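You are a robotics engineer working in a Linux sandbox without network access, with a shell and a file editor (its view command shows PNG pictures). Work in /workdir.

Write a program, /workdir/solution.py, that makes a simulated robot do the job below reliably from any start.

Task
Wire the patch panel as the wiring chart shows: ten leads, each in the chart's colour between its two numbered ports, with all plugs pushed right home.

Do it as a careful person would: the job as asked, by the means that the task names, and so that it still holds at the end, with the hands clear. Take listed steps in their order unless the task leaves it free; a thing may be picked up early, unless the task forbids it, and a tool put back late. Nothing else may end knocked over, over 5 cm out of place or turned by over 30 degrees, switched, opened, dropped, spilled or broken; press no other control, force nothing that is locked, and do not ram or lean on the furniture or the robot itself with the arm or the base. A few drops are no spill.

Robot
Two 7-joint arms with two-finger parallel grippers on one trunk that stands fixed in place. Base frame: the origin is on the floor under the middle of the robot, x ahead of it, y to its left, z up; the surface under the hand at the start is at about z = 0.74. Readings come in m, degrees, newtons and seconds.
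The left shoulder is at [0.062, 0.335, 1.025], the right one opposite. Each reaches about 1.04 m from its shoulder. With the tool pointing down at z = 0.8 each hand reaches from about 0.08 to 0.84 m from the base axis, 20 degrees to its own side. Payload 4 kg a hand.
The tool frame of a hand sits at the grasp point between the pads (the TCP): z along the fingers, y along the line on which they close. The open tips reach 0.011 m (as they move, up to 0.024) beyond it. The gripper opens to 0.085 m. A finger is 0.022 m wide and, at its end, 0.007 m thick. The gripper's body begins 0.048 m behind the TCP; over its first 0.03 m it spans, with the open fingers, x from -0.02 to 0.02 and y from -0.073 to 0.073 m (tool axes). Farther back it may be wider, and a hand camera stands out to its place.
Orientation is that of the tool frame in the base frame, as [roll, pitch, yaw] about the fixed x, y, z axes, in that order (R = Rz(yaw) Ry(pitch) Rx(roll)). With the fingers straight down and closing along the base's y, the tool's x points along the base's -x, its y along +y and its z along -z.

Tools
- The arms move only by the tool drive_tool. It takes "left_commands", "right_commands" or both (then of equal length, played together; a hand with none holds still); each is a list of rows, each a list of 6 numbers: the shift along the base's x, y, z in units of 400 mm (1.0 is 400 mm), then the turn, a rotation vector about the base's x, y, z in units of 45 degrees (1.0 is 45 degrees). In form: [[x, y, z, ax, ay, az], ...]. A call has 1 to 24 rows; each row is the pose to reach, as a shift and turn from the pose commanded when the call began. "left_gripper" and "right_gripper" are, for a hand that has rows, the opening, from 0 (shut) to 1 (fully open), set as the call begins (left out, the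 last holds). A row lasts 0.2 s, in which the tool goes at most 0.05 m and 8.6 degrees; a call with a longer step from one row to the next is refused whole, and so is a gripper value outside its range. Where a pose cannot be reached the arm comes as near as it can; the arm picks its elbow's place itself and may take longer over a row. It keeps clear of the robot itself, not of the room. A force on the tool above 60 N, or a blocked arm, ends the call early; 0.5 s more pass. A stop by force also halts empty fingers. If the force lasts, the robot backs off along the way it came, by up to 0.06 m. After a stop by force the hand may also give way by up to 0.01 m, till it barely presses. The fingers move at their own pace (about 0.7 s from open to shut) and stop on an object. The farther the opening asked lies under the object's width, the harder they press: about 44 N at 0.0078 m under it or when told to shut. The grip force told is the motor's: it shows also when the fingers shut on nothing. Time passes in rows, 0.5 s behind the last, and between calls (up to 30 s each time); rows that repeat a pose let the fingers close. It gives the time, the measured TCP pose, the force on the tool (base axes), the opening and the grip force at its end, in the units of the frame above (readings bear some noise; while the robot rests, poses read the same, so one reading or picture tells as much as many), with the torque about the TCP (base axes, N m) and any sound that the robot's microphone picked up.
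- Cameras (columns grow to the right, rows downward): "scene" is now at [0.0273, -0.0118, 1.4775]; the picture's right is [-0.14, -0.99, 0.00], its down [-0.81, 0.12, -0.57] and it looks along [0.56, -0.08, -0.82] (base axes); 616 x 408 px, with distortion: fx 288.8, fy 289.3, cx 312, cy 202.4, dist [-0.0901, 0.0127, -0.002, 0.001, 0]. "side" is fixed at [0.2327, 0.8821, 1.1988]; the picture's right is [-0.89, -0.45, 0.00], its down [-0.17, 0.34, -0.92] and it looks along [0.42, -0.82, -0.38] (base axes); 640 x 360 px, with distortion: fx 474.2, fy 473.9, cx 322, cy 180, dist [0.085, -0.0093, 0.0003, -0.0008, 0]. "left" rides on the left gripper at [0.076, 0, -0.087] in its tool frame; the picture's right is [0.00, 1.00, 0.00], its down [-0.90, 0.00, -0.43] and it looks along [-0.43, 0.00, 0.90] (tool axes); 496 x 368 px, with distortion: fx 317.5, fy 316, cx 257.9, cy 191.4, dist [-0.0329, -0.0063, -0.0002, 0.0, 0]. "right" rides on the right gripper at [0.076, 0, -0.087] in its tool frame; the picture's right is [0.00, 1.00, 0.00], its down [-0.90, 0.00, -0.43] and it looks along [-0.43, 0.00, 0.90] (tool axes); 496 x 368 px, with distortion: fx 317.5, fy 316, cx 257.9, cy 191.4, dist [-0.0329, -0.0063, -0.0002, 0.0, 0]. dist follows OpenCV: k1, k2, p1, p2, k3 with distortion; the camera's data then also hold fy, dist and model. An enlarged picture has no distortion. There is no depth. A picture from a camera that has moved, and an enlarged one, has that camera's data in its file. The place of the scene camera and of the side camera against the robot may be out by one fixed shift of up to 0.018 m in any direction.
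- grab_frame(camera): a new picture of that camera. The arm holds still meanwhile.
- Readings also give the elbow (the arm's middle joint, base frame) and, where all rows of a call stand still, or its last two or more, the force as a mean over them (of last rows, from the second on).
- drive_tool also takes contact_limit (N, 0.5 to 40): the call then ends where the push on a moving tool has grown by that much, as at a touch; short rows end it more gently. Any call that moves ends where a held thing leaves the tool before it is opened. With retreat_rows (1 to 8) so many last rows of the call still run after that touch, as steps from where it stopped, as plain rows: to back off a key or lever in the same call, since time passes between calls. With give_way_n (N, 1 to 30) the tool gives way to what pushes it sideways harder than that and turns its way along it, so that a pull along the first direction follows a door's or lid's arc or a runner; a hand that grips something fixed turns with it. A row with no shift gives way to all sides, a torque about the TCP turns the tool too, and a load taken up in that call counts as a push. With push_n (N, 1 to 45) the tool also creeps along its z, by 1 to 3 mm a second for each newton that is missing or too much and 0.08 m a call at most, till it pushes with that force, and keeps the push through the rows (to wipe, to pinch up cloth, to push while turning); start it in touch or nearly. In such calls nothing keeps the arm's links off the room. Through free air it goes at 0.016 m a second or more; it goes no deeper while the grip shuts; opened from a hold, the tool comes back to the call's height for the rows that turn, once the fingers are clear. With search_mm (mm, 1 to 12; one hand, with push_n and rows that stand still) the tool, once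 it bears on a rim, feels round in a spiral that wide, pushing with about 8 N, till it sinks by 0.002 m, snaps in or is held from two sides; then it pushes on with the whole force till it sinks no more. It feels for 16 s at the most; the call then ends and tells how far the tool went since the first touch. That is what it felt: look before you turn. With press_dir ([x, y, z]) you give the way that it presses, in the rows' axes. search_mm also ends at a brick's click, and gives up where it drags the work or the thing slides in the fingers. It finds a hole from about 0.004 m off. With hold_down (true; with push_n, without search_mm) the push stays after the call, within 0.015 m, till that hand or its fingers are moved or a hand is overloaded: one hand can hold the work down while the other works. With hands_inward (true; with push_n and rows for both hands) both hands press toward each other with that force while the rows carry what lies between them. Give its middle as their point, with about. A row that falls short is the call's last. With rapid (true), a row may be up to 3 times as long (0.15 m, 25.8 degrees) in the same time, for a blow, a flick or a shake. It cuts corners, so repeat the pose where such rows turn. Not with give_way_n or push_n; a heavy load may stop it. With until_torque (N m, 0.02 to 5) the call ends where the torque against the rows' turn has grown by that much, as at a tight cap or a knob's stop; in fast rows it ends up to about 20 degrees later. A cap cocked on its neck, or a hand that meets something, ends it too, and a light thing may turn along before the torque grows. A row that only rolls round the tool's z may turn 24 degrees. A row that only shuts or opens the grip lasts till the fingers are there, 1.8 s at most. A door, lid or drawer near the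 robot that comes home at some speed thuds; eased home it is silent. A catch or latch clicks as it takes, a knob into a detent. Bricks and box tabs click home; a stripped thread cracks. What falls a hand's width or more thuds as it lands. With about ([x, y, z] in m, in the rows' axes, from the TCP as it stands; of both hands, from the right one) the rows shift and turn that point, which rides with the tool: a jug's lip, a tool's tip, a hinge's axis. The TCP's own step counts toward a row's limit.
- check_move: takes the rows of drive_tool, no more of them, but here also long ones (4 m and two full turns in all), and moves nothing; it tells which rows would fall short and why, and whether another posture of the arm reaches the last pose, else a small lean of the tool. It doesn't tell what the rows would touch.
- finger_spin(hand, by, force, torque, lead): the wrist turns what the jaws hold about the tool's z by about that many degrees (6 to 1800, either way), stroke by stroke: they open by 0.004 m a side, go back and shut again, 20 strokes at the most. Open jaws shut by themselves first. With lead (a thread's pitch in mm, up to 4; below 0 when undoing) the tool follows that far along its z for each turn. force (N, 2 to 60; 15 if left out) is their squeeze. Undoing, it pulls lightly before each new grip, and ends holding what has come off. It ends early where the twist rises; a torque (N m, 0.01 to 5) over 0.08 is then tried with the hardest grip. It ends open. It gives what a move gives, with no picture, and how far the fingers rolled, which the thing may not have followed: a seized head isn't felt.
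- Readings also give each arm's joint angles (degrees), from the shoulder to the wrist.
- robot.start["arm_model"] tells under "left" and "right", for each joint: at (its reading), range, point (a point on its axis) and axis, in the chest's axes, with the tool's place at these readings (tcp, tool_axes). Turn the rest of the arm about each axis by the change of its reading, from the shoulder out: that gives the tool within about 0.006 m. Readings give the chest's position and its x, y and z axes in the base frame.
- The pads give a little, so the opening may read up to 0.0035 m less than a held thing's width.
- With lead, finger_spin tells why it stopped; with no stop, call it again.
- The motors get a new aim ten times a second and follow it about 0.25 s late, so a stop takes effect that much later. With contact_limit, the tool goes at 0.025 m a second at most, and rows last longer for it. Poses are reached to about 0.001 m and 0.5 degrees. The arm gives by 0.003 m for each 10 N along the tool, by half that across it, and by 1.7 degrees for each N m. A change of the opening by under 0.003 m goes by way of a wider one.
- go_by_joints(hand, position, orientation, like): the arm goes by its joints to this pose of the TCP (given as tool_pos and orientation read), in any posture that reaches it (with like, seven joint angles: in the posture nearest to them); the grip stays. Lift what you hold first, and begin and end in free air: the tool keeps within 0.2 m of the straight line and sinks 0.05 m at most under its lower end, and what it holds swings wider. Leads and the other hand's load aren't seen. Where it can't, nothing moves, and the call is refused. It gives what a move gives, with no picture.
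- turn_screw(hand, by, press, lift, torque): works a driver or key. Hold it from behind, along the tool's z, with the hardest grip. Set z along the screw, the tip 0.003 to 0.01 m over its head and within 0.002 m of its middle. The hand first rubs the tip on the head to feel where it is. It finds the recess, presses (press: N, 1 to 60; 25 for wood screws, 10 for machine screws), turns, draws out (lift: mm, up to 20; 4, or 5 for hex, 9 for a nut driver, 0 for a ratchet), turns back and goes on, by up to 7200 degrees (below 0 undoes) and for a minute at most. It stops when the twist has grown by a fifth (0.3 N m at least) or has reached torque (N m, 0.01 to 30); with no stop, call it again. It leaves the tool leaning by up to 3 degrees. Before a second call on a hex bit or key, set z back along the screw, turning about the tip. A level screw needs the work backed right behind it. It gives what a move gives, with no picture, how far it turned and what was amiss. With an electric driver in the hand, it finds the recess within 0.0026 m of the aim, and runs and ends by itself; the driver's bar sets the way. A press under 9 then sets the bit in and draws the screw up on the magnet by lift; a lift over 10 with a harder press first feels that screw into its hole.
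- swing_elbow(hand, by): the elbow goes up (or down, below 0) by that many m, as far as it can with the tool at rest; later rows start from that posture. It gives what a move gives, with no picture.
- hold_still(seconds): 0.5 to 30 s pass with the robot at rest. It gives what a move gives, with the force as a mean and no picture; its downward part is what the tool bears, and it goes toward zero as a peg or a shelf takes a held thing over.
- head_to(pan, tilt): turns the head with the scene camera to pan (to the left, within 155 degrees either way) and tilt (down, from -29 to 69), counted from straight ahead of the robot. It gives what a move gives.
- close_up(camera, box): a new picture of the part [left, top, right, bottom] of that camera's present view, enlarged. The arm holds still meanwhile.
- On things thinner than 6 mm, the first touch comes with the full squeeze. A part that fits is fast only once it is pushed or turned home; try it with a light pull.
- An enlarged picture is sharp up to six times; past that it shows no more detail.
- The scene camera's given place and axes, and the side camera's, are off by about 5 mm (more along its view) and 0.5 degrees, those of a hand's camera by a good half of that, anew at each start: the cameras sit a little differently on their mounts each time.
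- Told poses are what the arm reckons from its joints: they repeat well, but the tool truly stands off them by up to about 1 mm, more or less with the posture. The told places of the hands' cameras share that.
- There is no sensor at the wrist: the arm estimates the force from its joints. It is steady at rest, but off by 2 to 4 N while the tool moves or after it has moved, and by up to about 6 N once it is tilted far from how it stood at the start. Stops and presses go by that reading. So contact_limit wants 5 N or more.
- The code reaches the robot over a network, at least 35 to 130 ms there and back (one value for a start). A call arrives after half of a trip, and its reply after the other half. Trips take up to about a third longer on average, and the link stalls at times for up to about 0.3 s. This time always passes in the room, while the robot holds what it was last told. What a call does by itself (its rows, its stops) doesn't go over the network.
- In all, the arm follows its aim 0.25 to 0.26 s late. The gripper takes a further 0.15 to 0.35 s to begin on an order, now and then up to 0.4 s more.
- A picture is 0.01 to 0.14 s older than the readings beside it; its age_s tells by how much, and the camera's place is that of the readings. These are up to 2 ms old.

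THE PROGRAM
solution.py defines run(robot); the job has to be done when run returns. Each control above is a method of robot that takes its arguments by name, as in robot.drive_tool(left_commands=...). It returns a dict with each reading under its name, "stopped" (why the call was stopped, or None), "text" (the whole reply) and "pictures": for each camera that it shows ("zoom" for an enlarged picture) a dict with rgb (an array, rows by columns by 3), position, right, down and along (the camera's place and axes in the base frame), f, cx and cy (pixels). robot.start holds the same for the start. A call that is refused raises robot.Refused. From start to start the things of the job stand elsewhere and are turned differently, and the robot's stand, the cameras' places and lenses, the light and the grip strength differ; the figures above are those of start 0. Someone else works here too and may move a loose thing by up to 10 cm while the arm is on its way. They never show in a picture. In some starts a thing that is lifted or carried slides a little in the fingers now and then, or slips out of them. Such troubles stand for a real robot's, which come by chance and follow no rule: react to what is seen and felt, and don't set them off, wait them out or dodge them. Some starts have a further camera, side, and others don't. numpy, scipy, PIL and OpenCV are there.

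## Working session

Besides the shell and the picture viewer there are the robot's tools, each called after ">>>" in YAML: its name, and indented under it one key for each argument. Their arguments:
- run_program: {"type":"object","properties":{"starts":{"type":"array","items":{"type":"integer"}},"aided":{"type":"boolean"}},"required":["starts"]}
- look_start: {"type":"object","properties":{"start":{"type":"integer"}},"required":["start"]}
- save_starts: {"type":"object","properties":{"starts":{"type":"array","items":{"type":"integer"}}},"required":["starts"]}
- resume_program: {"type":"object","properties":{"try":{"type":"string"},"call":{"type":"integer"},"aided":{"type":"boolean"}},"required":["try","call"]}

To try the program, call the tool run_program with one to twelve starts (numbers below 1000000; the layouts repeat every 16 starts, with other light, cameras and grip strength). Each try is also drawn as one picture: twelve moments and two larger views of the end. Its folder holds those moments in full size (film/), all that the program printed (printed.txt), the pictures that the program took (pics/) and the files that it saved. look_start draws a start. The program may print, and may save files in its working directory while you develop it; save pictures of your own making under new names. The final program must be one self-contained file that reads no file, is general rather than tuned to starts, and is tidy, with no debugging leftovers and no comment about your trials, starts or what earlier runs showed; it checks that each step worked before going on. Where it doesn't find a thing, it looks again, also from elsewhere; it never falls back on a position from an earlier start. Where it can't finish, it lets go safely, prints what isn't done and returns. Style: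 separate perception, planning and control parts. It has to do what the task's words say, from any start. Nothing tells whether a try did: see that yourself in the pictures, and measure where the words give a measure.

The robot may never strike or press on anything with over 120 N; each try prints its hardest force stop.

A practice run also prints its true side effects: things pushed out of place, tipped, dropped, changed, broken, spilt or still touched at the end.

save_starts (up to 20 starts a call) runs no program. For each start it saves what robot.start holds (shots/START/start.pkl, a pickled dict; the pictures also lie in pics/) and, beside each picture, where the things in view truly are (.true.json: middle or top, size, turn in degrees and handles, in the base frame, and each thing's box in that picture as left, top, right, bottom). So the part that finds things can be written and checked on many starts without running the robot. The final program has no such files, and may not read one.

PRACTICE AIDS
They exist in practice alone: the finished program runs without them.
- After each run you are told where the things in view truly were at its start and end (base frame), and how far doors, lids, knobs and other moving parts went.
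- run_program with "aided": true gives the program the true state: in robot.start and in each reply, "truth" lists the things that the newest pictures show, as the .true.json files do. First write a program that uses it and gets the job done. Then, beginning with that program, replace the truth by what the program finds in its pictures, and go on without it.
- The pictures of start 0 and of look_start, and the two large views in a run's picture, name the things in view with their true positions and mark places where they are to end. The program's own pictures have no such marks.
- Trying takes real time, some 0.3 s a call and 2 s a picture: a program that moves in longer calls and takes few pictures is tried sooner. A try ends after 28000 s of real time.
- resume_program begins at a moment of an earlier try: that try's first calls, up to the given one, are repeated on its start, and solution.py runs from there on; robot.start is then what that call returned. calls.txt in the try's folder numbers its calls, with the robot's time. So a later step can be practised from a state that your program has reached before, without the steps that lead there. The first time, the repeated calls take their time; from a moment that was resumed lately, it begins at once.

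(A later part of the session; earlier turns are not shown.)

```bash
cd /workdir; ls; ls dev runs; cat dev/base.py; cat dev/mk.sh; nproc; free -g
```

```text
dev
pics
runs
shots
solution.py
start0
viz
dev:
ba.py
base.py
e1.py
e2.py
e3.py
e4.py
e5.py
e6.py
e7.py
e8.py
ikid.py
mk.sh
mont.py

runs:
002_start0
003_start0
004_start0
005_start0
006_start0
007_start0
008_start0
009_start0
010_start11
010_start12
010_start26
010_start3
import numpy as np, cv2, pickle
from scipy.spatial.transform import Rotation as Rot
np.set_printoptions(precision=4,suppress=True,linewidth=200)
UP=np.array([0,0,1.0])
def unit(v):
    v=np.asarray(v,float); return v/np.linalg.norm(v)
def rz(a): return Rot.from_euler('z',a,degrees=True).as_matrix()
def frame(z,x):
    z=unit(z); x=unit(np.asarray(x,float)-z*np.dot(x,z)); return np.column_stack([x,np.cross(z,x),z])
def hd(a): a=np.radians(a); return np.array([np.cos(a),np.sin(a),0])
def pick_R(az,alpha,sign):
    h=hd(az); a=np.radians(alpha)
    return frame(np.cos(a)*h-np.sin(a)*UP, sign*(np.sin(a)*h+np.cos(a)*UP))
def ins_R(lean,alpha,sign):
    u=-hd(lean); a=np.radians(alpha)
    return frame(-np.cos(a)*UP+np.sin(a)*u, sign*(-np.sin(a)*UP-np.cos(a)*u))
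class Dev:
    def __init__(s,robot):
        s.r=robot; s.last=robot.start; s.n=0; s.pics=[]
        if 'left_tool_pos' not in s.last: s.last=robot.hold_still(seconds=0.5)
        s.cmd={h:s.pose(h) for h in('left','right')}
    def pose(s,h):
        return np.array(s.last[h+'_tool_pos']),Rot.from_euler('xyz',s.last[h+'_orientation'],degrees=True).as_matrix()
    def show(s,h,tag=''):
        l=s.last
        print(tag,'t',l['time'],h,l[h+'_tool_pos'],l[h+'_orientation'],'F',l[h+'_wrist_force'],'w',l[h+'_width'],l[h+'_grasp_force'],'q',l[h+'_joint angles'],'stop',l['stopped'])
        ex={k:v for k,v in l.items() if not(k.startswith('left_') or k.startswith('right_') or k in('text','time','stopped','truth','pictures','chest position','chest axes','head pan, tilt','arm_model') or 'joints allow' in k)}
        if ex: print('    ',ex)
    def move(s,h,p=None,R=None,grip=None,step=0.03,ang=7,hold=0,about=None,tag='',**kw):
        p0,R0=s.cmd[h]
        p=p0 if p is None else np.array(p,float); R=R0 if R is None else R
        rv=Rot.from_matrix(R@R0.T).as_rotvec()
        n=max(1,int(np.ceil(np.linalg.norm(p-p0)/step)),int(np.ceil(np.degrees(np.linalg.norm(rv))/ang)))
        path=[(p0+(p-p0)*k/n,Rot.from_rotvec(rv*k/n).as_matrix()@R0) for k in range(1,n+1)]+[(p,R)]*hold
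        return s.path(h,path,grip,tag,**kw)
    def path(s,h,path,grip=None,tag='',**kw):
        for i in range(0,len(path),24):
            p0,R0=s.cmd[h]
            rows=[[float(x) for x in list((p-p0)/0.4)+list(Rot.from_matrix(R@R0.T).as_rotvec(degrees=True)/45)] for p,R in path[i:i+24]]
            a={h+'_commands':rows}
            if grip is not None and i==0: a[h+'_gripper']=float(grip)
            s.last=s.r.drive_tool(**a,**kw)
            s.cmd[h]=path[i:i+24][-1]
            if s.last['stopped'] or 'push_n' in kw or np.linalg.norm(s.pose(h)[0]-s.cmd[h][0])>0.004:
                s.cmd[h]=s.pose(h)
            if s.last['stopped']: break
        s.show(h,tag); return s.last
    def joints(s,h,p,R,like=None):
        kw={} if like is None else {'like':[float(x) for x in like]}
        s.last=s.r.go_by_joints(hand=h,position=[float(x) for x in p],orientation=[float(x) for x in Rot.from_matrix(R).as_euler('xyz',degrees=True)],**kw)
        s.cmd[h]=(np.array(p,float),R); s.show(h,'joints')
    def keep(s,name,pic):
        pic=dict(pic); pic['state']={k:v for k,v in s.last.items() if k not in('pictures','text','truth')}
        pickle.dump(pic,open(f'{name}.pkl','wb')); return pic
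    def grab(s,c,name):
        return s.keep(name,s.r.grab_frame(camera=c)['pictures'][c])
    def cam(s,c):
        if c in('left','right'):
            p,R=s.pose(c)
            return dict(position=p+R@[0.076,0,-0.087],right=R@[0,1,0],down=R@[-0.9027,0,-0.4304],along=R@[-0.4304,0,0.9027],f=317.5,cx=257.9,cy=191.4,fy=316.0,dist=[-0.0329,-0.0063,-0.0002,0,0],size=(496,368))
        if not hasattr(s,'fixed'): s.fixed={}
        if c not in s.fixed:
            p=s.r.grab_frame(camera=c)['pictures'][c]; p['size']=p['rgb'].shape[1::-1]; s.fixed[c]=p
        return s.fixed[c]
    def zoom(s,c,P,z,name):
        cam=s.cam(c); u,v=project(cam,P); W,H=cam['size']; w,h=W/z/2,H/z/2
        u=np.clip(u,w,W-w); v=np.clip(v,h,H-h)
        return s.keep(name,s.r.close_up(camera=c,box=[float(u-w),float(v-h),float(u+w),float(v+h)])['pictures']['zoom'])
def project(c,P):
    d=np.asarray(P,float)-c['position']; z=d@c['along']; x=d@c['right']/z; y=d@c['down']/z
    if c.get('dist') is not None:
        k1,k2,p1,p2,k3=c['dist']; r2=x*x+y*y; g=1+k1*r2+k2*r2*r2+k3*r2**3
        x,y=x*g+2*p1*x*y+p2*(r2+2*x*x),y*g+p1*(r2+2*y*y)+2*p2*x*y
    return np.stack([c['cx']+c['f']*x,c['cy']+c.get('fy',c['f'])*y],-1)
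def rays(c,uv):
    uv=np.asarray(uv,float).reshape(-1,1,2)
    K=np.array([[c['f'],0,c['cx']],[0,c.get('fy',c['f']),c['cy']],[0,0,1]])
    n=cv2.undistortPoints(uv,K,np.array(c['dist'],float) if c.get('dist') is not None else None).reshape(-1,2)
    return n[:,:1]*np.array(c['right'])+n[:,1:]*np.array(c['down'])+np.array(c['along'])
def onplane(c,uv,z):
    d=rays(c,uv); return c['position']+d*((z-c['position'][2])/d[:,2:])
class Kin:
    def __init__(s,start,h):
        m=start['arm_model'][h]; A=np.array(start['chest axes']).T; c=np.array(start['chest position'])
        s.at=np.array(m['at']); s.rng=np.array(m['range']); s.pt=np.array(m['point'])@A.T+c
        s.ax=np.array(m['axis'])@A.T; s.ax/=np.linalg.norm(s.ax,axis=1)[:,None]
        s.tcp=A@m['tcp']+c; s.R=Rot.from_matrix(A@np.array(m['tool_axes']).T).as_matrix(); s.side=1 if h=='left' else -1
    def fk(s,q):
        R=np.eye(3); t=np.zeros(3); P=[];X=[]
        Rs=Rot.from_rotvec(s.ax*np.radians(q-s.at)[:,None]).as_matrix()
        for i in range(7):
            P.append(R@s.pt[i]+t); X.append(R@s.ax[i])
            t=t+R@(s.pt[i]-Rs[i]@s.pt[i]); R=R@Rs[i]
        return R@s.tcp+t,R@s.R,np.array(P),np.array(X)
    def ik(s,p,R,q,it=30,up=0.3):
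        q=np.array(q,float)
        for k in range(it):
            p1,R1,P,X=s.fk(q)
            e=np.r_[p-p1,0.3*Rot.from_matrix(R@R1.T).as_rotvec()]
            J=np.vstack([np.cross(X,p1-P).T,0.3*X.T])
            Ji=J.T@np.linalg.inv(J@J.T+1e-4*np.eye(6))
            g=np.zeros(7); g[:3]=np.cross(X[:3],P[3]-P[:3])[:,2]
            dq=Ji@e+(np.eye(7)-Ji@J)@g*up*(k<it-4)
            q+=np.degrees(dq*min(1,0.3/np.abs(dq).max()))
        return q,np.linalg.norm(e)
#!/bin/bash
cat /workdir/dev/base.py "$@" > /workdir/solution.py
2
               total        used        free      shared  buff/cache   available
Mem:               3           0           3           0           0           3
Swap:              0           0           0
```

```bash
cd /workdir; cat dev/e6.py; echo ------; cat dev/e7.py; echo ------; cat dev/e8.py; echo -----; cat dev/ba.py; echo ----; cat dev/mont.py
```

```text
def tilted(lean,al,tail,tilt):
    return Rot.from_rotvec(np.cross(UP,hd(tail))*np.radians(tilt)).as_matrix()@ins_R(lean,al,-1)
def run(robot):
    d=Dev(robot); h='left'
    R=ins_R(95,60,-1)
    tipT=ins_R(100,60,-1).T@np.array([0.0036,-0.0206,-0.038])
    def go(P,R,**k): return d.move(h,np.array(P)-R@tipT,R,**k)
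    S=np.array([0.6238,0.1251,0.7855])
    go([0.45,0.30,0.98],tilted(150,60,-30,65))
    go([0.42,0.24,1.0],tilted(90,60,-110,50))
    go([0.43,0.22,0.97],tilted(80,60,-170,35),hold=2)
    d.zoom('scene',[0.42,0.15,0.9],2.5,'f0')
    go([0.47,0.21,0.90],tilted(80,60,-175,30))
    d.zoom('scene',[0.45,0.13,0.85],2.5,'f1')
    go([0.57,0.17,0.84],tilted(90,60,-180,15))
    go(S+UP*0.02,R)
    go(S+UP*0.004,R,hold=1)
    d.zoom('scene',[0.52,0.13,0.8],4,'f3')
    go(S-UP*0.03,R,contact_limit=25,step=0.004,tag='ins')
    d.move(h,grip=0.25,tag='open')
    d.move(h,d.cmd[h][0]-R[:,2]*0.05+UP*0.02,tag='back')
    d.move(h,d.cmd[h][0]+[-0.05,0.05,0.1],tag='back')
    d.move(h,[0.43,0.14,0.88],pick_R(180,100,-1),grip=0.4)
    d.zoom(h,[0.46,0.13,0.75],1.5,'f5')
    d.zoom('side',[0.5,0.1,0.8],2.5,'f6')
    r=robot.grab_frame(camera='scene'); print([ (t['centre'],t['foot_top_z'],t['tilt'],t['yaw']) for t in r['truth'] if t['name']=='blue plug'])
------
def run(robot):
    d=Dev(robot); h='left'
    al=60; a=np.radians(al)
    c=np.array([0.426,0.137,0.752]); pitch=25; az=175
    ax=hd(az)*np.cos(np.radians(pitch))-UP*np.sin(np.radians(pitch))
    R=pick_R(az,al+pitch,-1)
    axT=np.array([-np.sin(a),0,np.cos(a)]); nT=np.array([np.cos(a),0,np.sin(a)])
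    print(R@axT,ax)
    faceT=axT*0.0245+nT*0.018
    p=c+ax*0.012-R@faceT
    d.move(h,p+UP*0.03,R,grip=0.35)
    d.move(h,p,hold=1)
    d.zoom(h,c,3,'g0')
    d.move(h,grip=0,tag='shut')
    tipT=faceT+axT*0.014
    def go(P,R,**k): return d.move(h,np.array(P)-R@tipT,R,**k)
    S=np.array([0.5338,0.0929,0.7855])
    go([0.43,0.137,0.80],pick_R(170,70,-1))
    go([0.48,0.12,0.82],ins_R(125,60,-1))
    d.zoom('scene',[0.52,0.13,0.8],4,'g1')
    R=ins_R(100,60,-1)
    go(S+UP*0.02,R)
    go(S+UP*0.004,R,hold=1)
    d.zoom('scene',[0.52,0.13,0.8],4,'g2')
    p,_=d.pose(h)
    d.zoom(h,p+R[:,2]*0.025,3,'g3')
    go(S-UP*0.035,R,contact_limit=25,step=0.004,tag='ins')
    d.move(h,grip=0.25,tag='open')
    d.move(h,d.cmd[h][0]-R[:,2]*0.05+UP*0.02,tag='back')
    d.move(h,[0.4,0.25,1.0],tag='back')
    d.zoom('scene',[0.56,0.1,0.83],5,'g4')
    d.zoom('side',[0.55,0.1,0.83],3,'g5')
    r=robot.grab_frame(camera='scene'); print([ (t['centre'],t['foot_top_z'],t['tilt'],t['yaw']) for t in r['truth'] if t['name']=='blue plug'])
------
import os,json
YC=None
def run(robot):
    d=Dev(robot)
    print(os.getcwd(), os.path.exists('/workdir/dev/base.py'), os.listdir('.'))
    K={h:Kin(robot.start,h) for h in('left','right')}
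    def jt(h,p,R):
        q,e=K[h].ik(np.array(p),R,np.array([0,25,0,75,0,80,0.]),80,1.0); d.joints(h,p,R,like=q)
    for h,s in(('left',1),('right',-1)):
        jt(h,[0.40,0.5*s,1.08],pick_R(180,115,-1))
    robot.head_to(pan=5,tilt=50)
    c=d.grab('scene','s0')
    xs=np.arange(0.8,0.3,-0.002); ys=np.arange(0.55,-0.45,-0.002)
    X,Y=np.meshgrid(xs,ys,indexing='ij'); uv=project(c,np.stack([X,Y,0*X+0.785],-1)).astype(np.float32)
    g=cv2.remap(c['rgb'].astype(np.float32).mean(2),uv[...,0],uv[...,1],cv2.INTER_LINEAR)
    T=np.ones((45+15,176+17),np.float32)
    for r in(7,52):
        for i in range(12): cv2.circle(T,(8+16*i,r),3,0,-1)
    m=cv2.matchTemplate(g,cv2.GaussianBlur(T,(0,0),1),cv2.TM_CCOEFF_NORMED); _,v,_,(j,i)=cv2.minMaxLoc(m)
    xc=xs[i+7]-0.045; yc=ys[j+8]-0.176; print('panel',v,xc,yc)
    d.zoom('scene',[xc+0.16,yc,0.88],2.8,'s1')
    d.zoom('scene',[xc,yc,0.785],3.2,'s2')
    for h,s in(('left',1),('right',-1)):
        d.move(h,[xc-0.16,yc+0.36*s,1.07],pick_R(180,115,-1),hold=1,step=0.04); d.zoom(h,[0.5,0,0.74],1,h+'_ov')
        d.move(h,[xc-0.10,yc+0.07*s,0.92],pick_R(180,115,-1),hold=1,step=0.04); d.zoom(h,[0.5,0,0.74],1,h+'_c0')
        d.move(h,[xc-0.02,yc+0.09*s,0.87],pick_R(s*95,105,-1),hold=1,step=0.04); d.zoom(h,[0.5,0,0.74],1,h+'_c1')
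        d.move(h,[xc-0.01,yc+0.13*s,0.87],pick_R(s*95,150,-1),hold=1,step=0.04); d.zoom(h,[0.5,0,0.74],1,h+'_c2')
        d.move(h,[xc-0.16,yc+0.36*s,1.07],pick_R(180*s,115,-1),step=0.04)
-----
from base import *
from scipy.optimize import least_squares
def detect(c,P,r=0.007):
    # centre of the dark disc near P, by rectified patch
    res=0.0002; n=55
    g=(np.arange(-n,n+1)*res); X,Y=np.meshgrid(g,g,indexing='ij'); P=P.copy()
    for it in range(3):
        Q=P+np.stack([X,Y,0*X],-1); uv=project(c,Q).astype(np.float32)
        H,W=c['rgb'].shape[:2]
        if uv.min()<0 or uv[...,0].max()>W-1 or uv[...,1].max()>H-1: return None
        im=cv2.remap(c['rgb'].astype(np.float32).mean(2),uv[...,0],uv[...,1],cv2.INTER_LINEAR)
        hi=np.percentile(im,85); lo=np.percentile(im,10)
        m=(im<(hi+lo)/2).astype(np.uint8); cs,_=cv2.findContours(m,cv2.RETR_EXTERNAL,cv2.CHAIN_APPROX_NONE)
        if not cs: return None
        k=max(cs,key=cv2.contourArea); M=cv2.moments(k)
        if M['m00']==0: return None
        P[0]+=(M['m01']/M['m00']-n)*res; P[1]+=(M['m10']/M['m00']-n)*res
    rr=np.sqrt(M['m00']/np.pi)*res
    if abs(rr-r)>0.0008: return None
    return project(c,P)
def grid(x):
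    e=hd(np.degrees(x[3])); f=np.array([e[1],-e[0],0])
    return np.array([[x[:3]+e*x[5]*(r-0.5)+f*x[4]*(i-5.5) for i in range(12)] for r in range(2)]).reshape(-1,3)
def corr(c,y):
    M=np.column_stack([c['right'],c['down'],c['along']]); c=dict(c)
    c['position']=c['position']+M@y[:3]; M=M@Rot.from_rotvec(y[3:]).as_matrix()
    c['right'],c['down'],c['along']=M.T; return c
if __name__=='__main__':
  x0=np.array([0.578,-0.019,0.785,0,0.032,0.09]); obs=[]
  for n in ('a0','a1','a2','a3','a5'):
    c=pickle.load(open(f'/workdir/runs/003_start0/{n}.pkl','rb'))
    D=[(i,detect(c,P)) for i,P in enumerate(grid(x0))]; D=[d for d in D if d[1] is not None]
    obs.append((c,[d[0] for d in D],np.array([d[1] for d in D]))); print(n,len(D))
  def res(x):
    G=grid(x); return np.concatenate([(project(corr(c,x[6:]),G[i])-uv).ravel() for c,i,uv in obs]+[x[6:9]/0.003*0.2,x[9:]/0.005*0.2])
  r=least_squares(res,np.r_[x0,np.zeros(6)],loss='soft_l1',f_scale=0.3,x_scale=0.001); print(r.x.round(5).tolist(),np.std(r.fun)); print(grid(r.x)[[0,1,2,3,4,11,12,13,23]])
----
import sys,cv2,pickle,numpy as np,glob,os
def mont(files,out,cols=3,w=500):
    ims=[]
    for f in files:
        im=pickle.load(open(f,'rb'))['rgb'][:,:,::-1].copy() if f.endswith('pkl') else cv2.imread(f)
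        h=int(w*0.745); s=min(w/im.shape[1],h/im.shape[0])
        im=cv2.resize(im,(int(im.shape[1]*s),int(im.shape[0]*s)),interpolation=cv2.INTER_AREA)
        c=np.zeros((h,w,3),np.uint8); c[:im.shape[0],:im.shape[1]]=im
        cv2.putText(c,os.path.basename(f)[:-4],(4,16),0,0.5,(255,0,255),1); ims.append(c)
    while len(ims)%cols: ims.append(np.zeros_like(ims[0]))
    cv2.imwrite(out,np.vstack([np.hstack(ims[i:i+cols]) for i in range(0,len(ims),cols)]))
if __name__=='__main__':
    mont(sys.argv[3:],'/workdir/viz/m.png',int(sys.argv[1]),int(sys.argv[2]))
```

```bash
cd /workdir; python3 dev/mont.py 3 620 runs/010_start3/s0.pkl runs/010_start3/s1.pkl runs/010_start3/s2.pkl runs/010_start3/left_ov.pkl runs/010_start3/right_ov.pkl runs/010_start3/left_c0.pkl runs/010_start3/left_c1.pkl runs/010_start3/left_c2.pkl runs/010_start3/right_c2.pkl
```

```text
(no output)
```

View /workdir/viz/m.png

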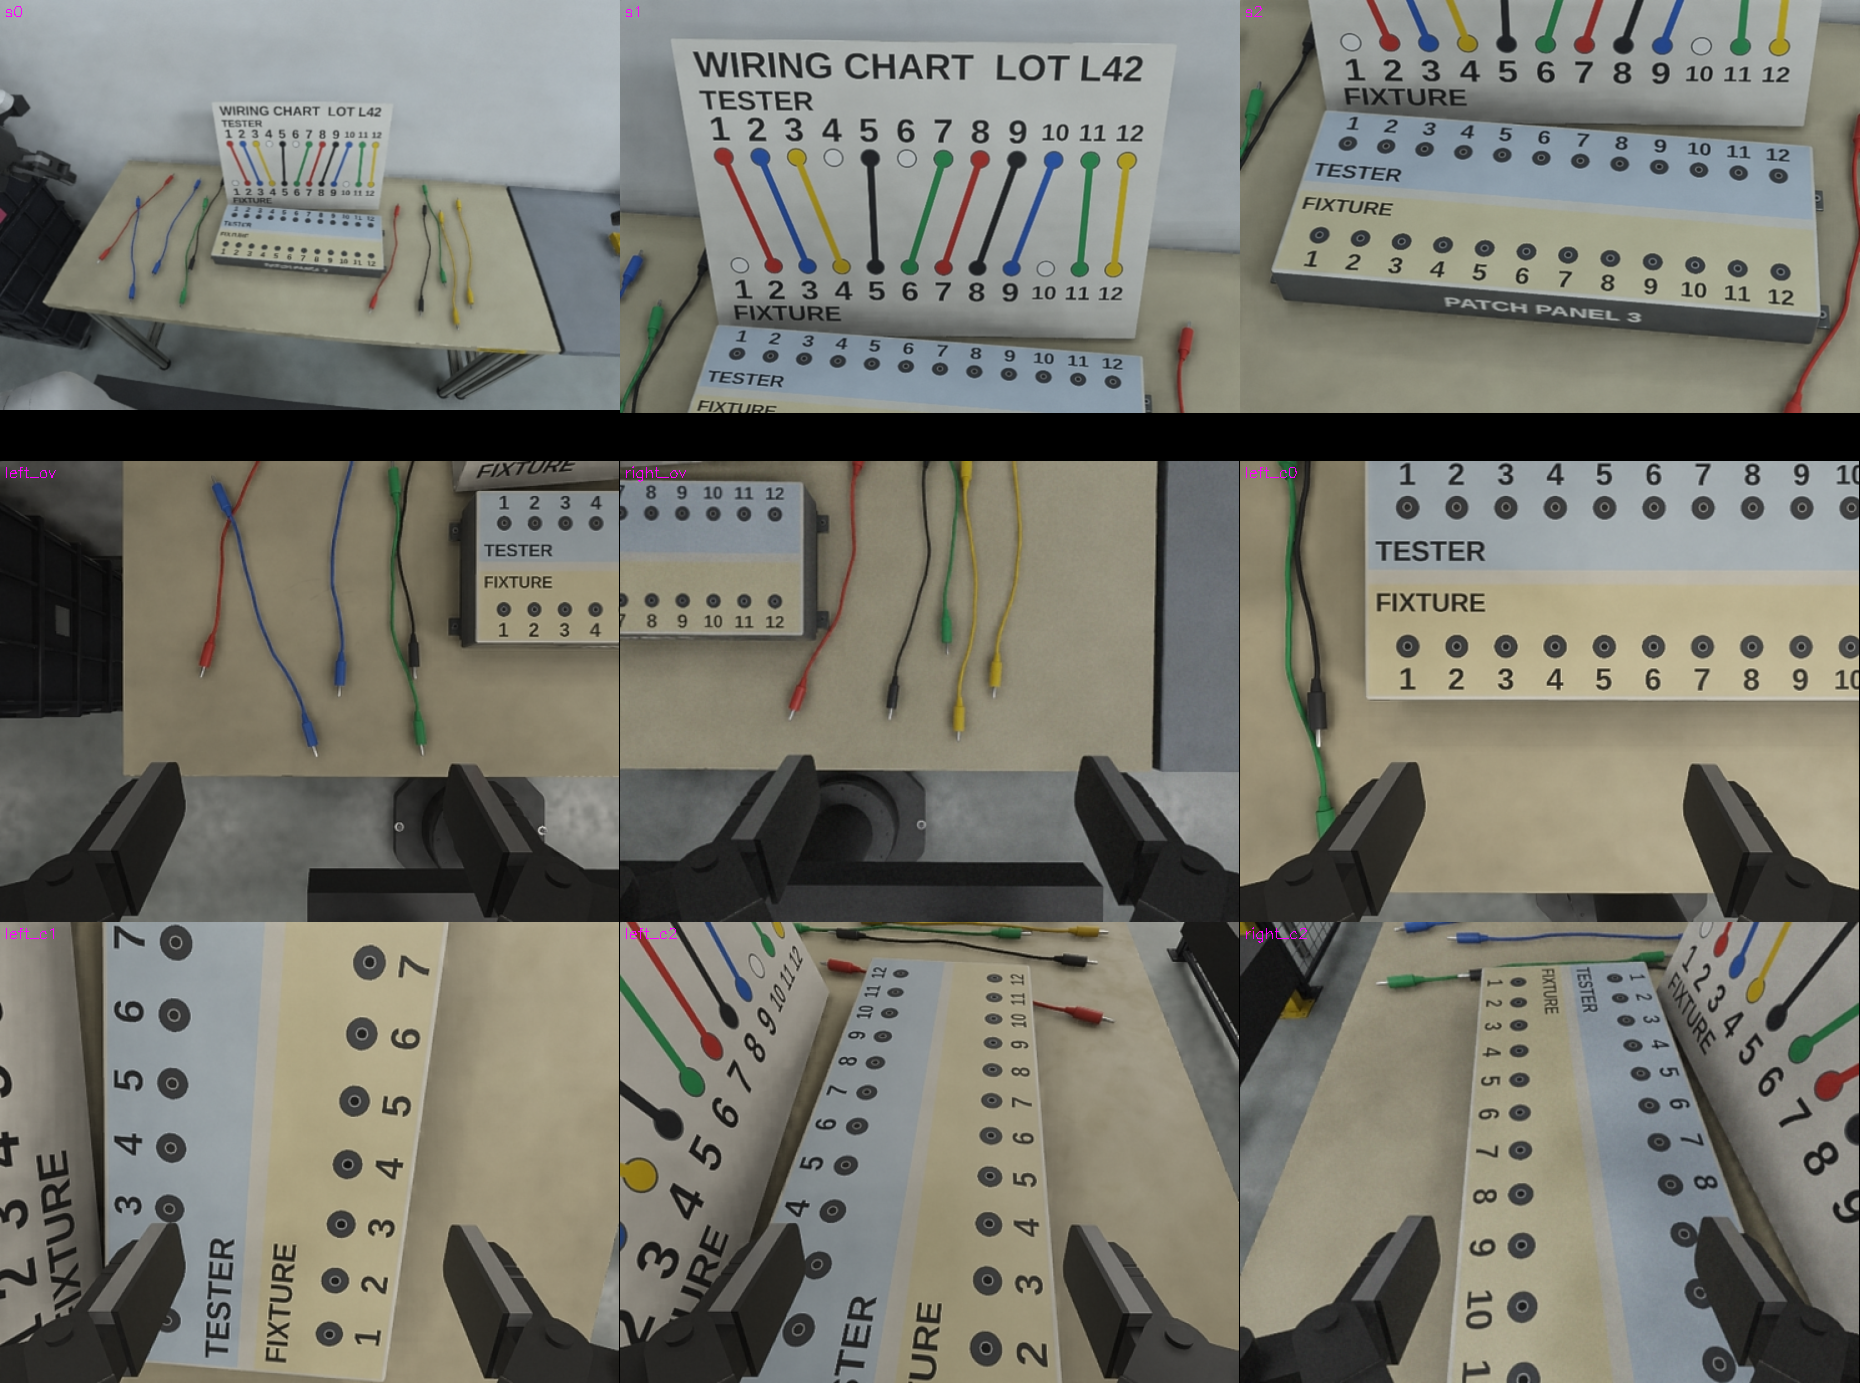

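```bash
cd /workdir; ls runs/00[4-9]*/*.pkl | tr '\n' ' '; python3 dev/mont.py 4 470 runs/008_start0/f*.pkl runs/009_start0/g*.pkl
```

```text
runs/004_start0/b0.pkl runs/004_start0/b1.pkl runs/004_start0/b2.pkl runs/004_start0/b3.pkl runs/004_start0/b4.pkl runs/004_start0/b5.pkl runs/004_start0/b6.pkl runs/004_start0/b7.pkl runs/004_start0/b8.pkl runs/005_start0/c0.pkl runs/005_start0/c1.pkl runs/005_start0/c2.pkl runs/005_start0/c3.pkl runs/005_start0/c4.pkl runs/005_start0/c5.pkl runs/005_start0/c6.pkl runs/006_start0/d0.pkl runs/006_start0/d1.pkl runs/006_start0/d2.pkl runs/007_start0/f0.pkl runs/007_start0/f1.pkl runs/007_start0/f2.pkl runs/007_start0/f3.pkl runs/007_start0/f4.pkl runs/007_start0/f5.pkl runs/007_start0/f6.pkl runs/008_start0/f0.pkl runs/008_start0/f1.pkl runs/008_start0/f3.pkl runs/008_start0/f5.pkl runs/008_start0/f6.pkl runs/009_start0/g0.pkl runs/009_start0/g1.pkl runs/009_start0/g2.pkl runs/009_start0/g3.pkl runs/009_start0/g4.pkl runs/009_start0/g5.pkl 
```

View /workdir/viz/m.png

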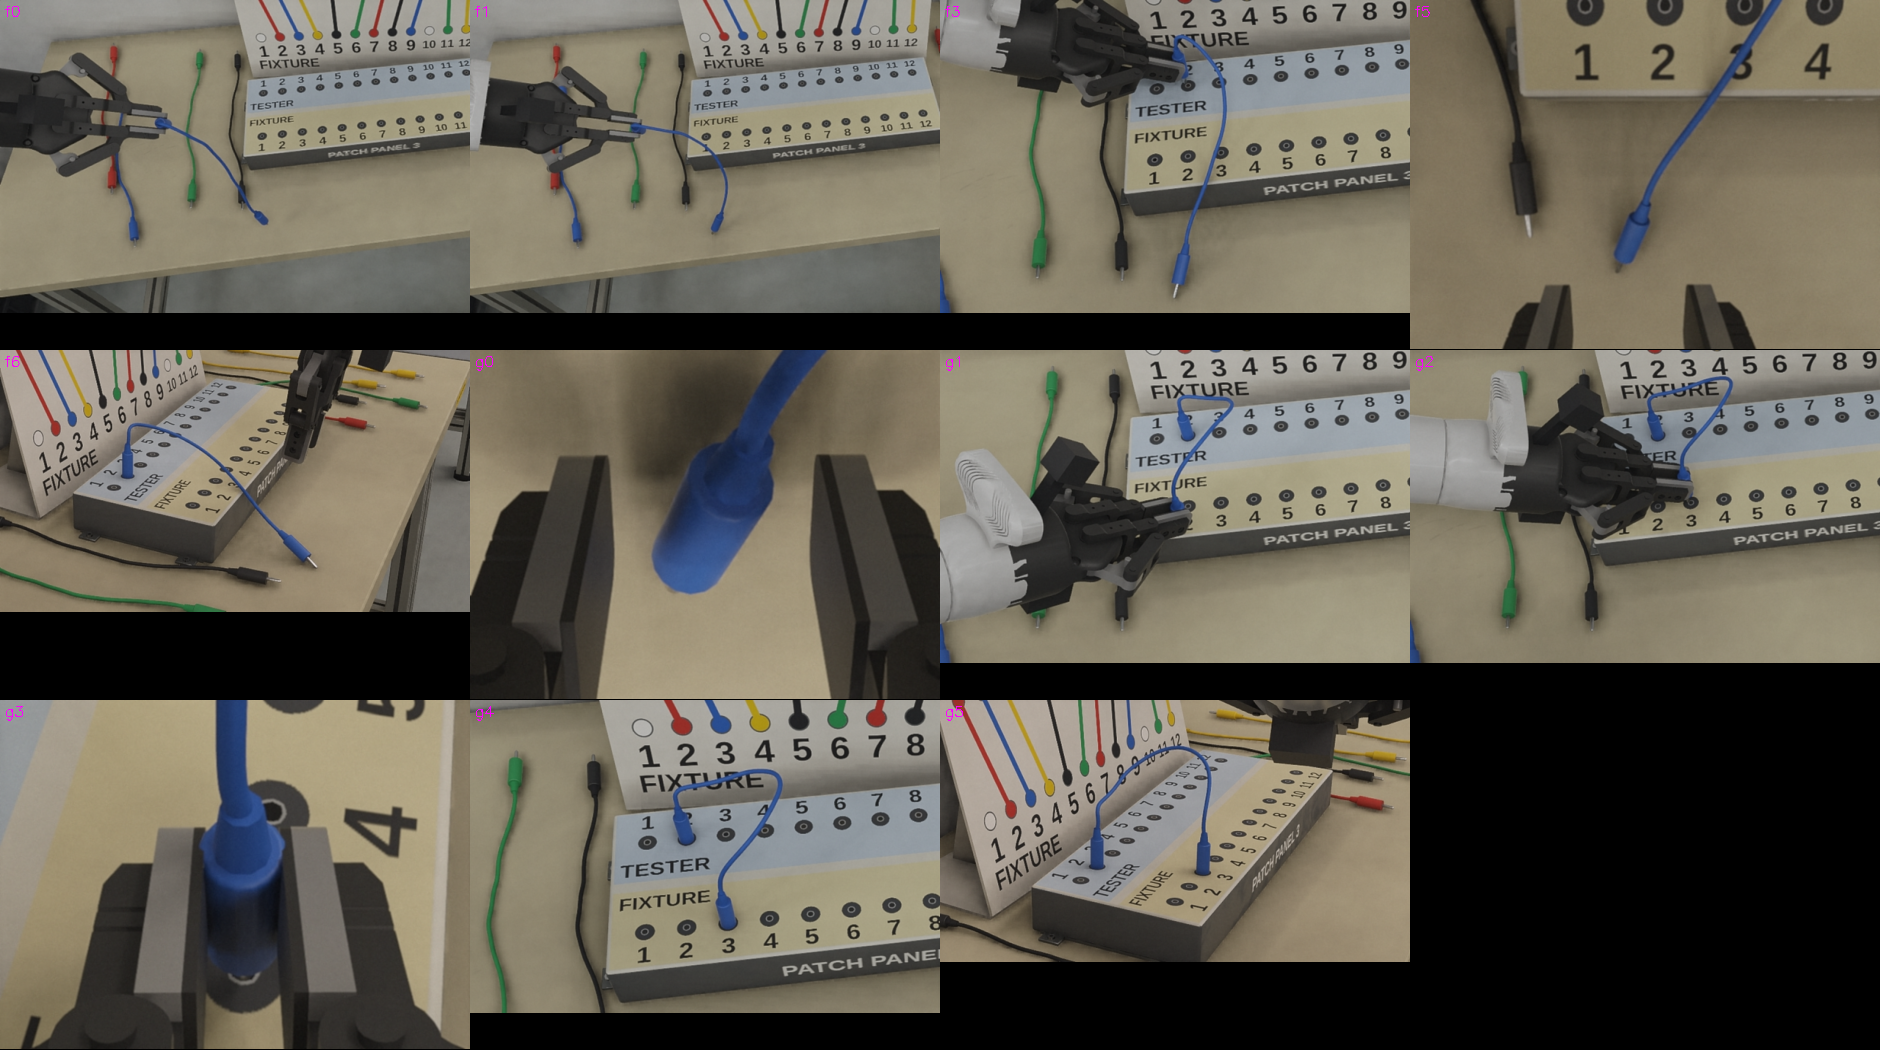

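```bash
cd /workdir; python3 - <<'E'
import pickle,numpy as np
np.set_printoptions(precision=4,suppress=True,linewidth=200)
s=pickle.load(open('shots/0/start.pkl','rb'))
m=s['arm_model']['left']; print({k:np.array(v).round(3).tolist() for k,v in m.items()})
print(s['arm_model']['right']['range'])
for n in ('s0','s1','left_c0'):
    p=pickle.load(open(f'runs/010_start3/{n}.pkl','rb')); print({k:v for k,v in p.items() if k not in('rgb','state')})
p=pickle.load(open(f'runs/009_start0/g3.pkl','rb')); print({k:v for k,v in p.items() if k not in('rgb',)})
E
head -8 runs/010_start3/calls.txt | cut -c1-200; python3 -c "import cv2,scipy,numpy,sys;print(cv2.__version__,scipy.__version__,numpy.__version__,sys.version)"; python3 dev/mont.py 3 620 runs/009_start0/g3.pkl runs/009_start0/g2.pkl runs/008_start0/f3.pkl
```

```text
1 5.7 s go_by_joints
2 11.5 s go_by_joints
3 12.8 s head_to
4 12.8 s grab_frame
5 13.0 s grab_frame
6 13.1 s close_up
7 13.2 s close_up
8 14.4 s drive_tool
4.12.0 1.16.1 2.3.5 3.13.15 (main, Aug  5 2026, 12:25:43) [GCC 15.3.0]Traceback (most recent call last):
  File "<stdin>", line 4, in <module>
numpy._core._exceptions._UFuncOutputCastingError: Cannot cast ufunc 'multiply' output from dtype('float64') to dtype('bool') with casting rule 'same_kind'
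```

View /workdir/viz/m.png

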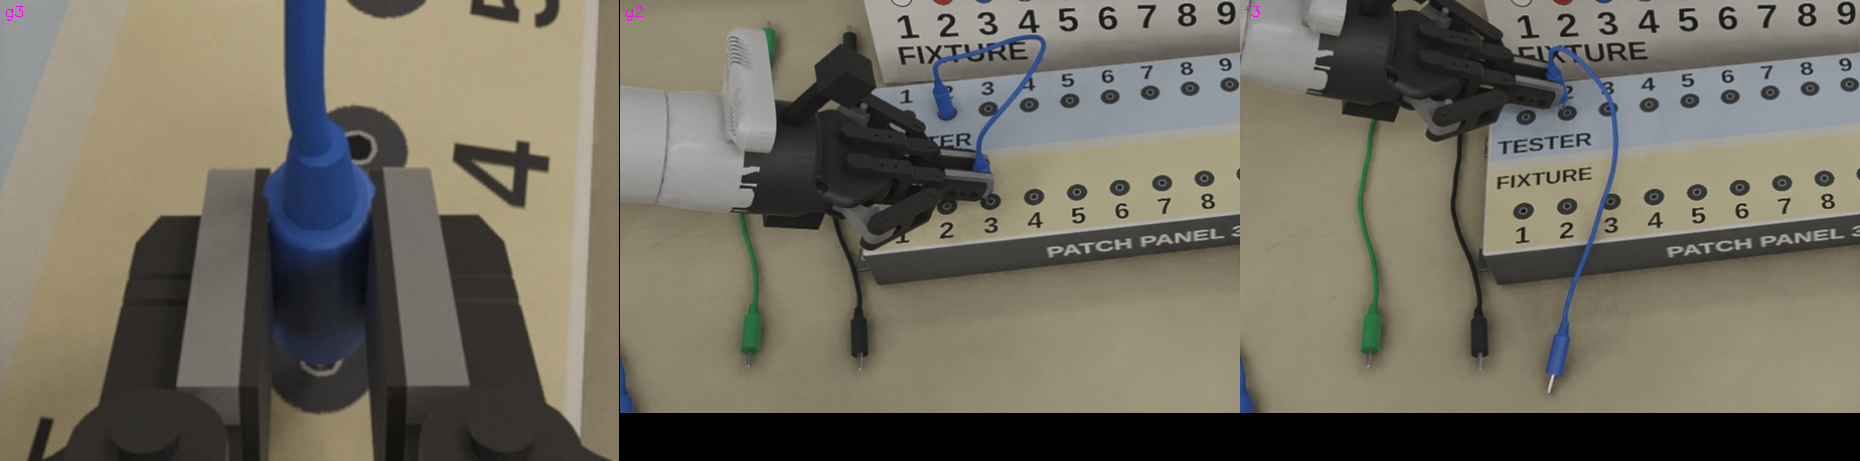

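```bash
cd /workdir; python3 - <<'E'
import pickle,numpy as np
np.set_printoptions(precision=4,suppress=True,linewidth=200)
s=pickle.load(open('shots/0/start.pkl','rb'))
m=s['arm_model']['left']; print(m)
print(s['arm_model']['right']['range']); print([k for k in s if k!='pictures'])
for n in ('s0','s1','left_c0'):
    p=pickle.load(open(f'runs/010_start3/{n}.pkl','rb')); print({k:v for k,v in p.items() if k not in('rgb','state')})
p=pickle.load(open(f'runs/009_start0/g3.pkl','rb')); print({k:v for k,v in p.items() if k not in('rgb',)})
E
```

```text
{'at': [25.52, 38.17, -15.26, 46.81, 9.41, 95.95, 143.33], 'range': [[-175.0, 175.0], [-126.0, 126.0], [-175.0, 175.0], [2.0, 145.0], [-175.0, 175.0], [-117.0, 117.0], [-175.0, 175.0]], 'point': [[0.06, 0.33, -0.1284], [0.0623, 0.3348, 0.0], [0.1824, 0.2846, 0.1654], [0.2959, 0.2236, 0.3318], [0.4584, 0.0948, 0.3544], [0.5428, 0.0318, 0.3653], [0.5427, 0.0317, 0.1979]], 'axis': [[0.0, 0.0, -1.0], [0.4309, 0.9024, 0.0], [0.5577, -0.2663, 0.7861], [0.6024, 0.7815, -0.1626], [0.7981, -0.5937, 0.1033], [0.5969, 0.8023, 0.0], [-0.0004, 0.0003, -1.0]], 'slides': [False, False, False, False, False, False, False], 'tcp': [0.5426, 0.0318, 0.0558], 'tool_axes': [[-1.0, -0.0005, 0.0004], [-0.0005, 1.0, 0.0003], [-0.0004, 0.0003, -1.0]]}
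[[-175.0, 175.0], [-126.0, 126.0], [-175.0, 175.0], [2.0, 145.0], [-175.0, 175.0], [-117.0, 117.0], [-175.0, 175.0]]
['stopped', 'text', 'time', 'left_tool_pos', 'left_orientation', 'left_wrist_force', 'left_torque', 'left_width', 'left_grasp_force', 'left_joint angles', 'left_elbow', 'right_tool_pos', 'right_orientation', 'right_wrist_force', 'right_torque', 'right_width', 'right_grasp_force', 'right_joint angles', 'right_elbow', 'chest position', 'chest axes', 'head pan, tilt', 'arm_model']
{'position': array([0.0345, 0.0079, 1.4855]), 'right': array([ 0.0865, -0.9963,  0.    ]), 'down': array([-0.7629, -0.0662, -0.6431]), 'along': array([ 0.6407,  0.0556, -0.7658]), 'f': 338.6, 'cx': 312.0, 'cy': 202.4, 'fy': 339.1, 'dist': array([-0.0901,  0.0127, -0.002 ,  0.001 ,  0.    ]), 'model': 'radial', 'age_s': 0.019}
{'position': array([0.0345, 0.0079, 1.4855]), 'right': array([ 0.0865, -0.9963,  0.    ]), 'down': array([-0.7629, -0.0662, -0.6432]), 'along': array([ 0.6407,  0.0556, -0.7657]), 'f': 930.3, 'cx': 334.8, 'cy': 319.7, 'age_s': 0.035}
{'position': array([0.4503, 0.1574, 1.0298]), 'right': array([-0.0063, -1.    , -0.0024]), 'down': array([-0.9999,  0.0063,  0.0112]), 'along': array([-0.0112,  0.0025, -0.9999]), 'f': 302.9, 'cx': 258.5, 'cy': 191.9, 'age_s': 0.028}
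{'position': array([0.525 , 0.1469, 0.9363]), 'right': array([-0.985 , -0.1725,  0.0004]), 'down': array([-0.1424,  0.8114, -0.5669]), 'along': array([ 0.0974, -0.5585, -0.8238]), 'f': 944.0, 'cx': 247.9, 'cy': 39.5, 'age_s': 0.033, 'state': {'stopped': None, 'time': 55.0, 'left_tool_pos': [0.5301, 0.1105, 0.8273], 'left_orientation': [179.9, -60.0, -79.9], 'left_wrist_force': [-3.4, -4.4, 0.3], 'left_torque': [0.31, -0.2, 0.84], 'left_width': 0.0121, 'left_grasp_force': 43.9, 'left_joint angles': [-42.0, 73.4, -59.4, 109.1, -14.7, 17.2, 107.5], 'left_elbow': [0.353, 0.6051, 1.1511], 'right_tool_pos': [0.5159, -0.3748, 1.0224], 'right_orientation': [-180.0, 0.0, 179.8], 'right_wrist_force': [-0.3, 2.2, 0.1], 'right_torque': [-0.25, -0.12, -0.06], 'right_width': 0.0851, 'right_grasp_force': 0.0, 'right_joint angles': [32.2, 29.8, 61.4, 85.4, -26.3, 80.4, -149.8], 'right_elbow': [0.246, -0.2229, 1.3868], "left joints allow a turn about the tool's z of": [140.0, -330.0], 'chest position': [-0.0, -0.0001, 1.0249], 'chest axes': [[1.0, 0.0, 0.0], [0.0, 1.0, 0.0], [0.0, 0.0, 1.0]], 'head pan, tilt': [-8.1, 55.2]}}
```

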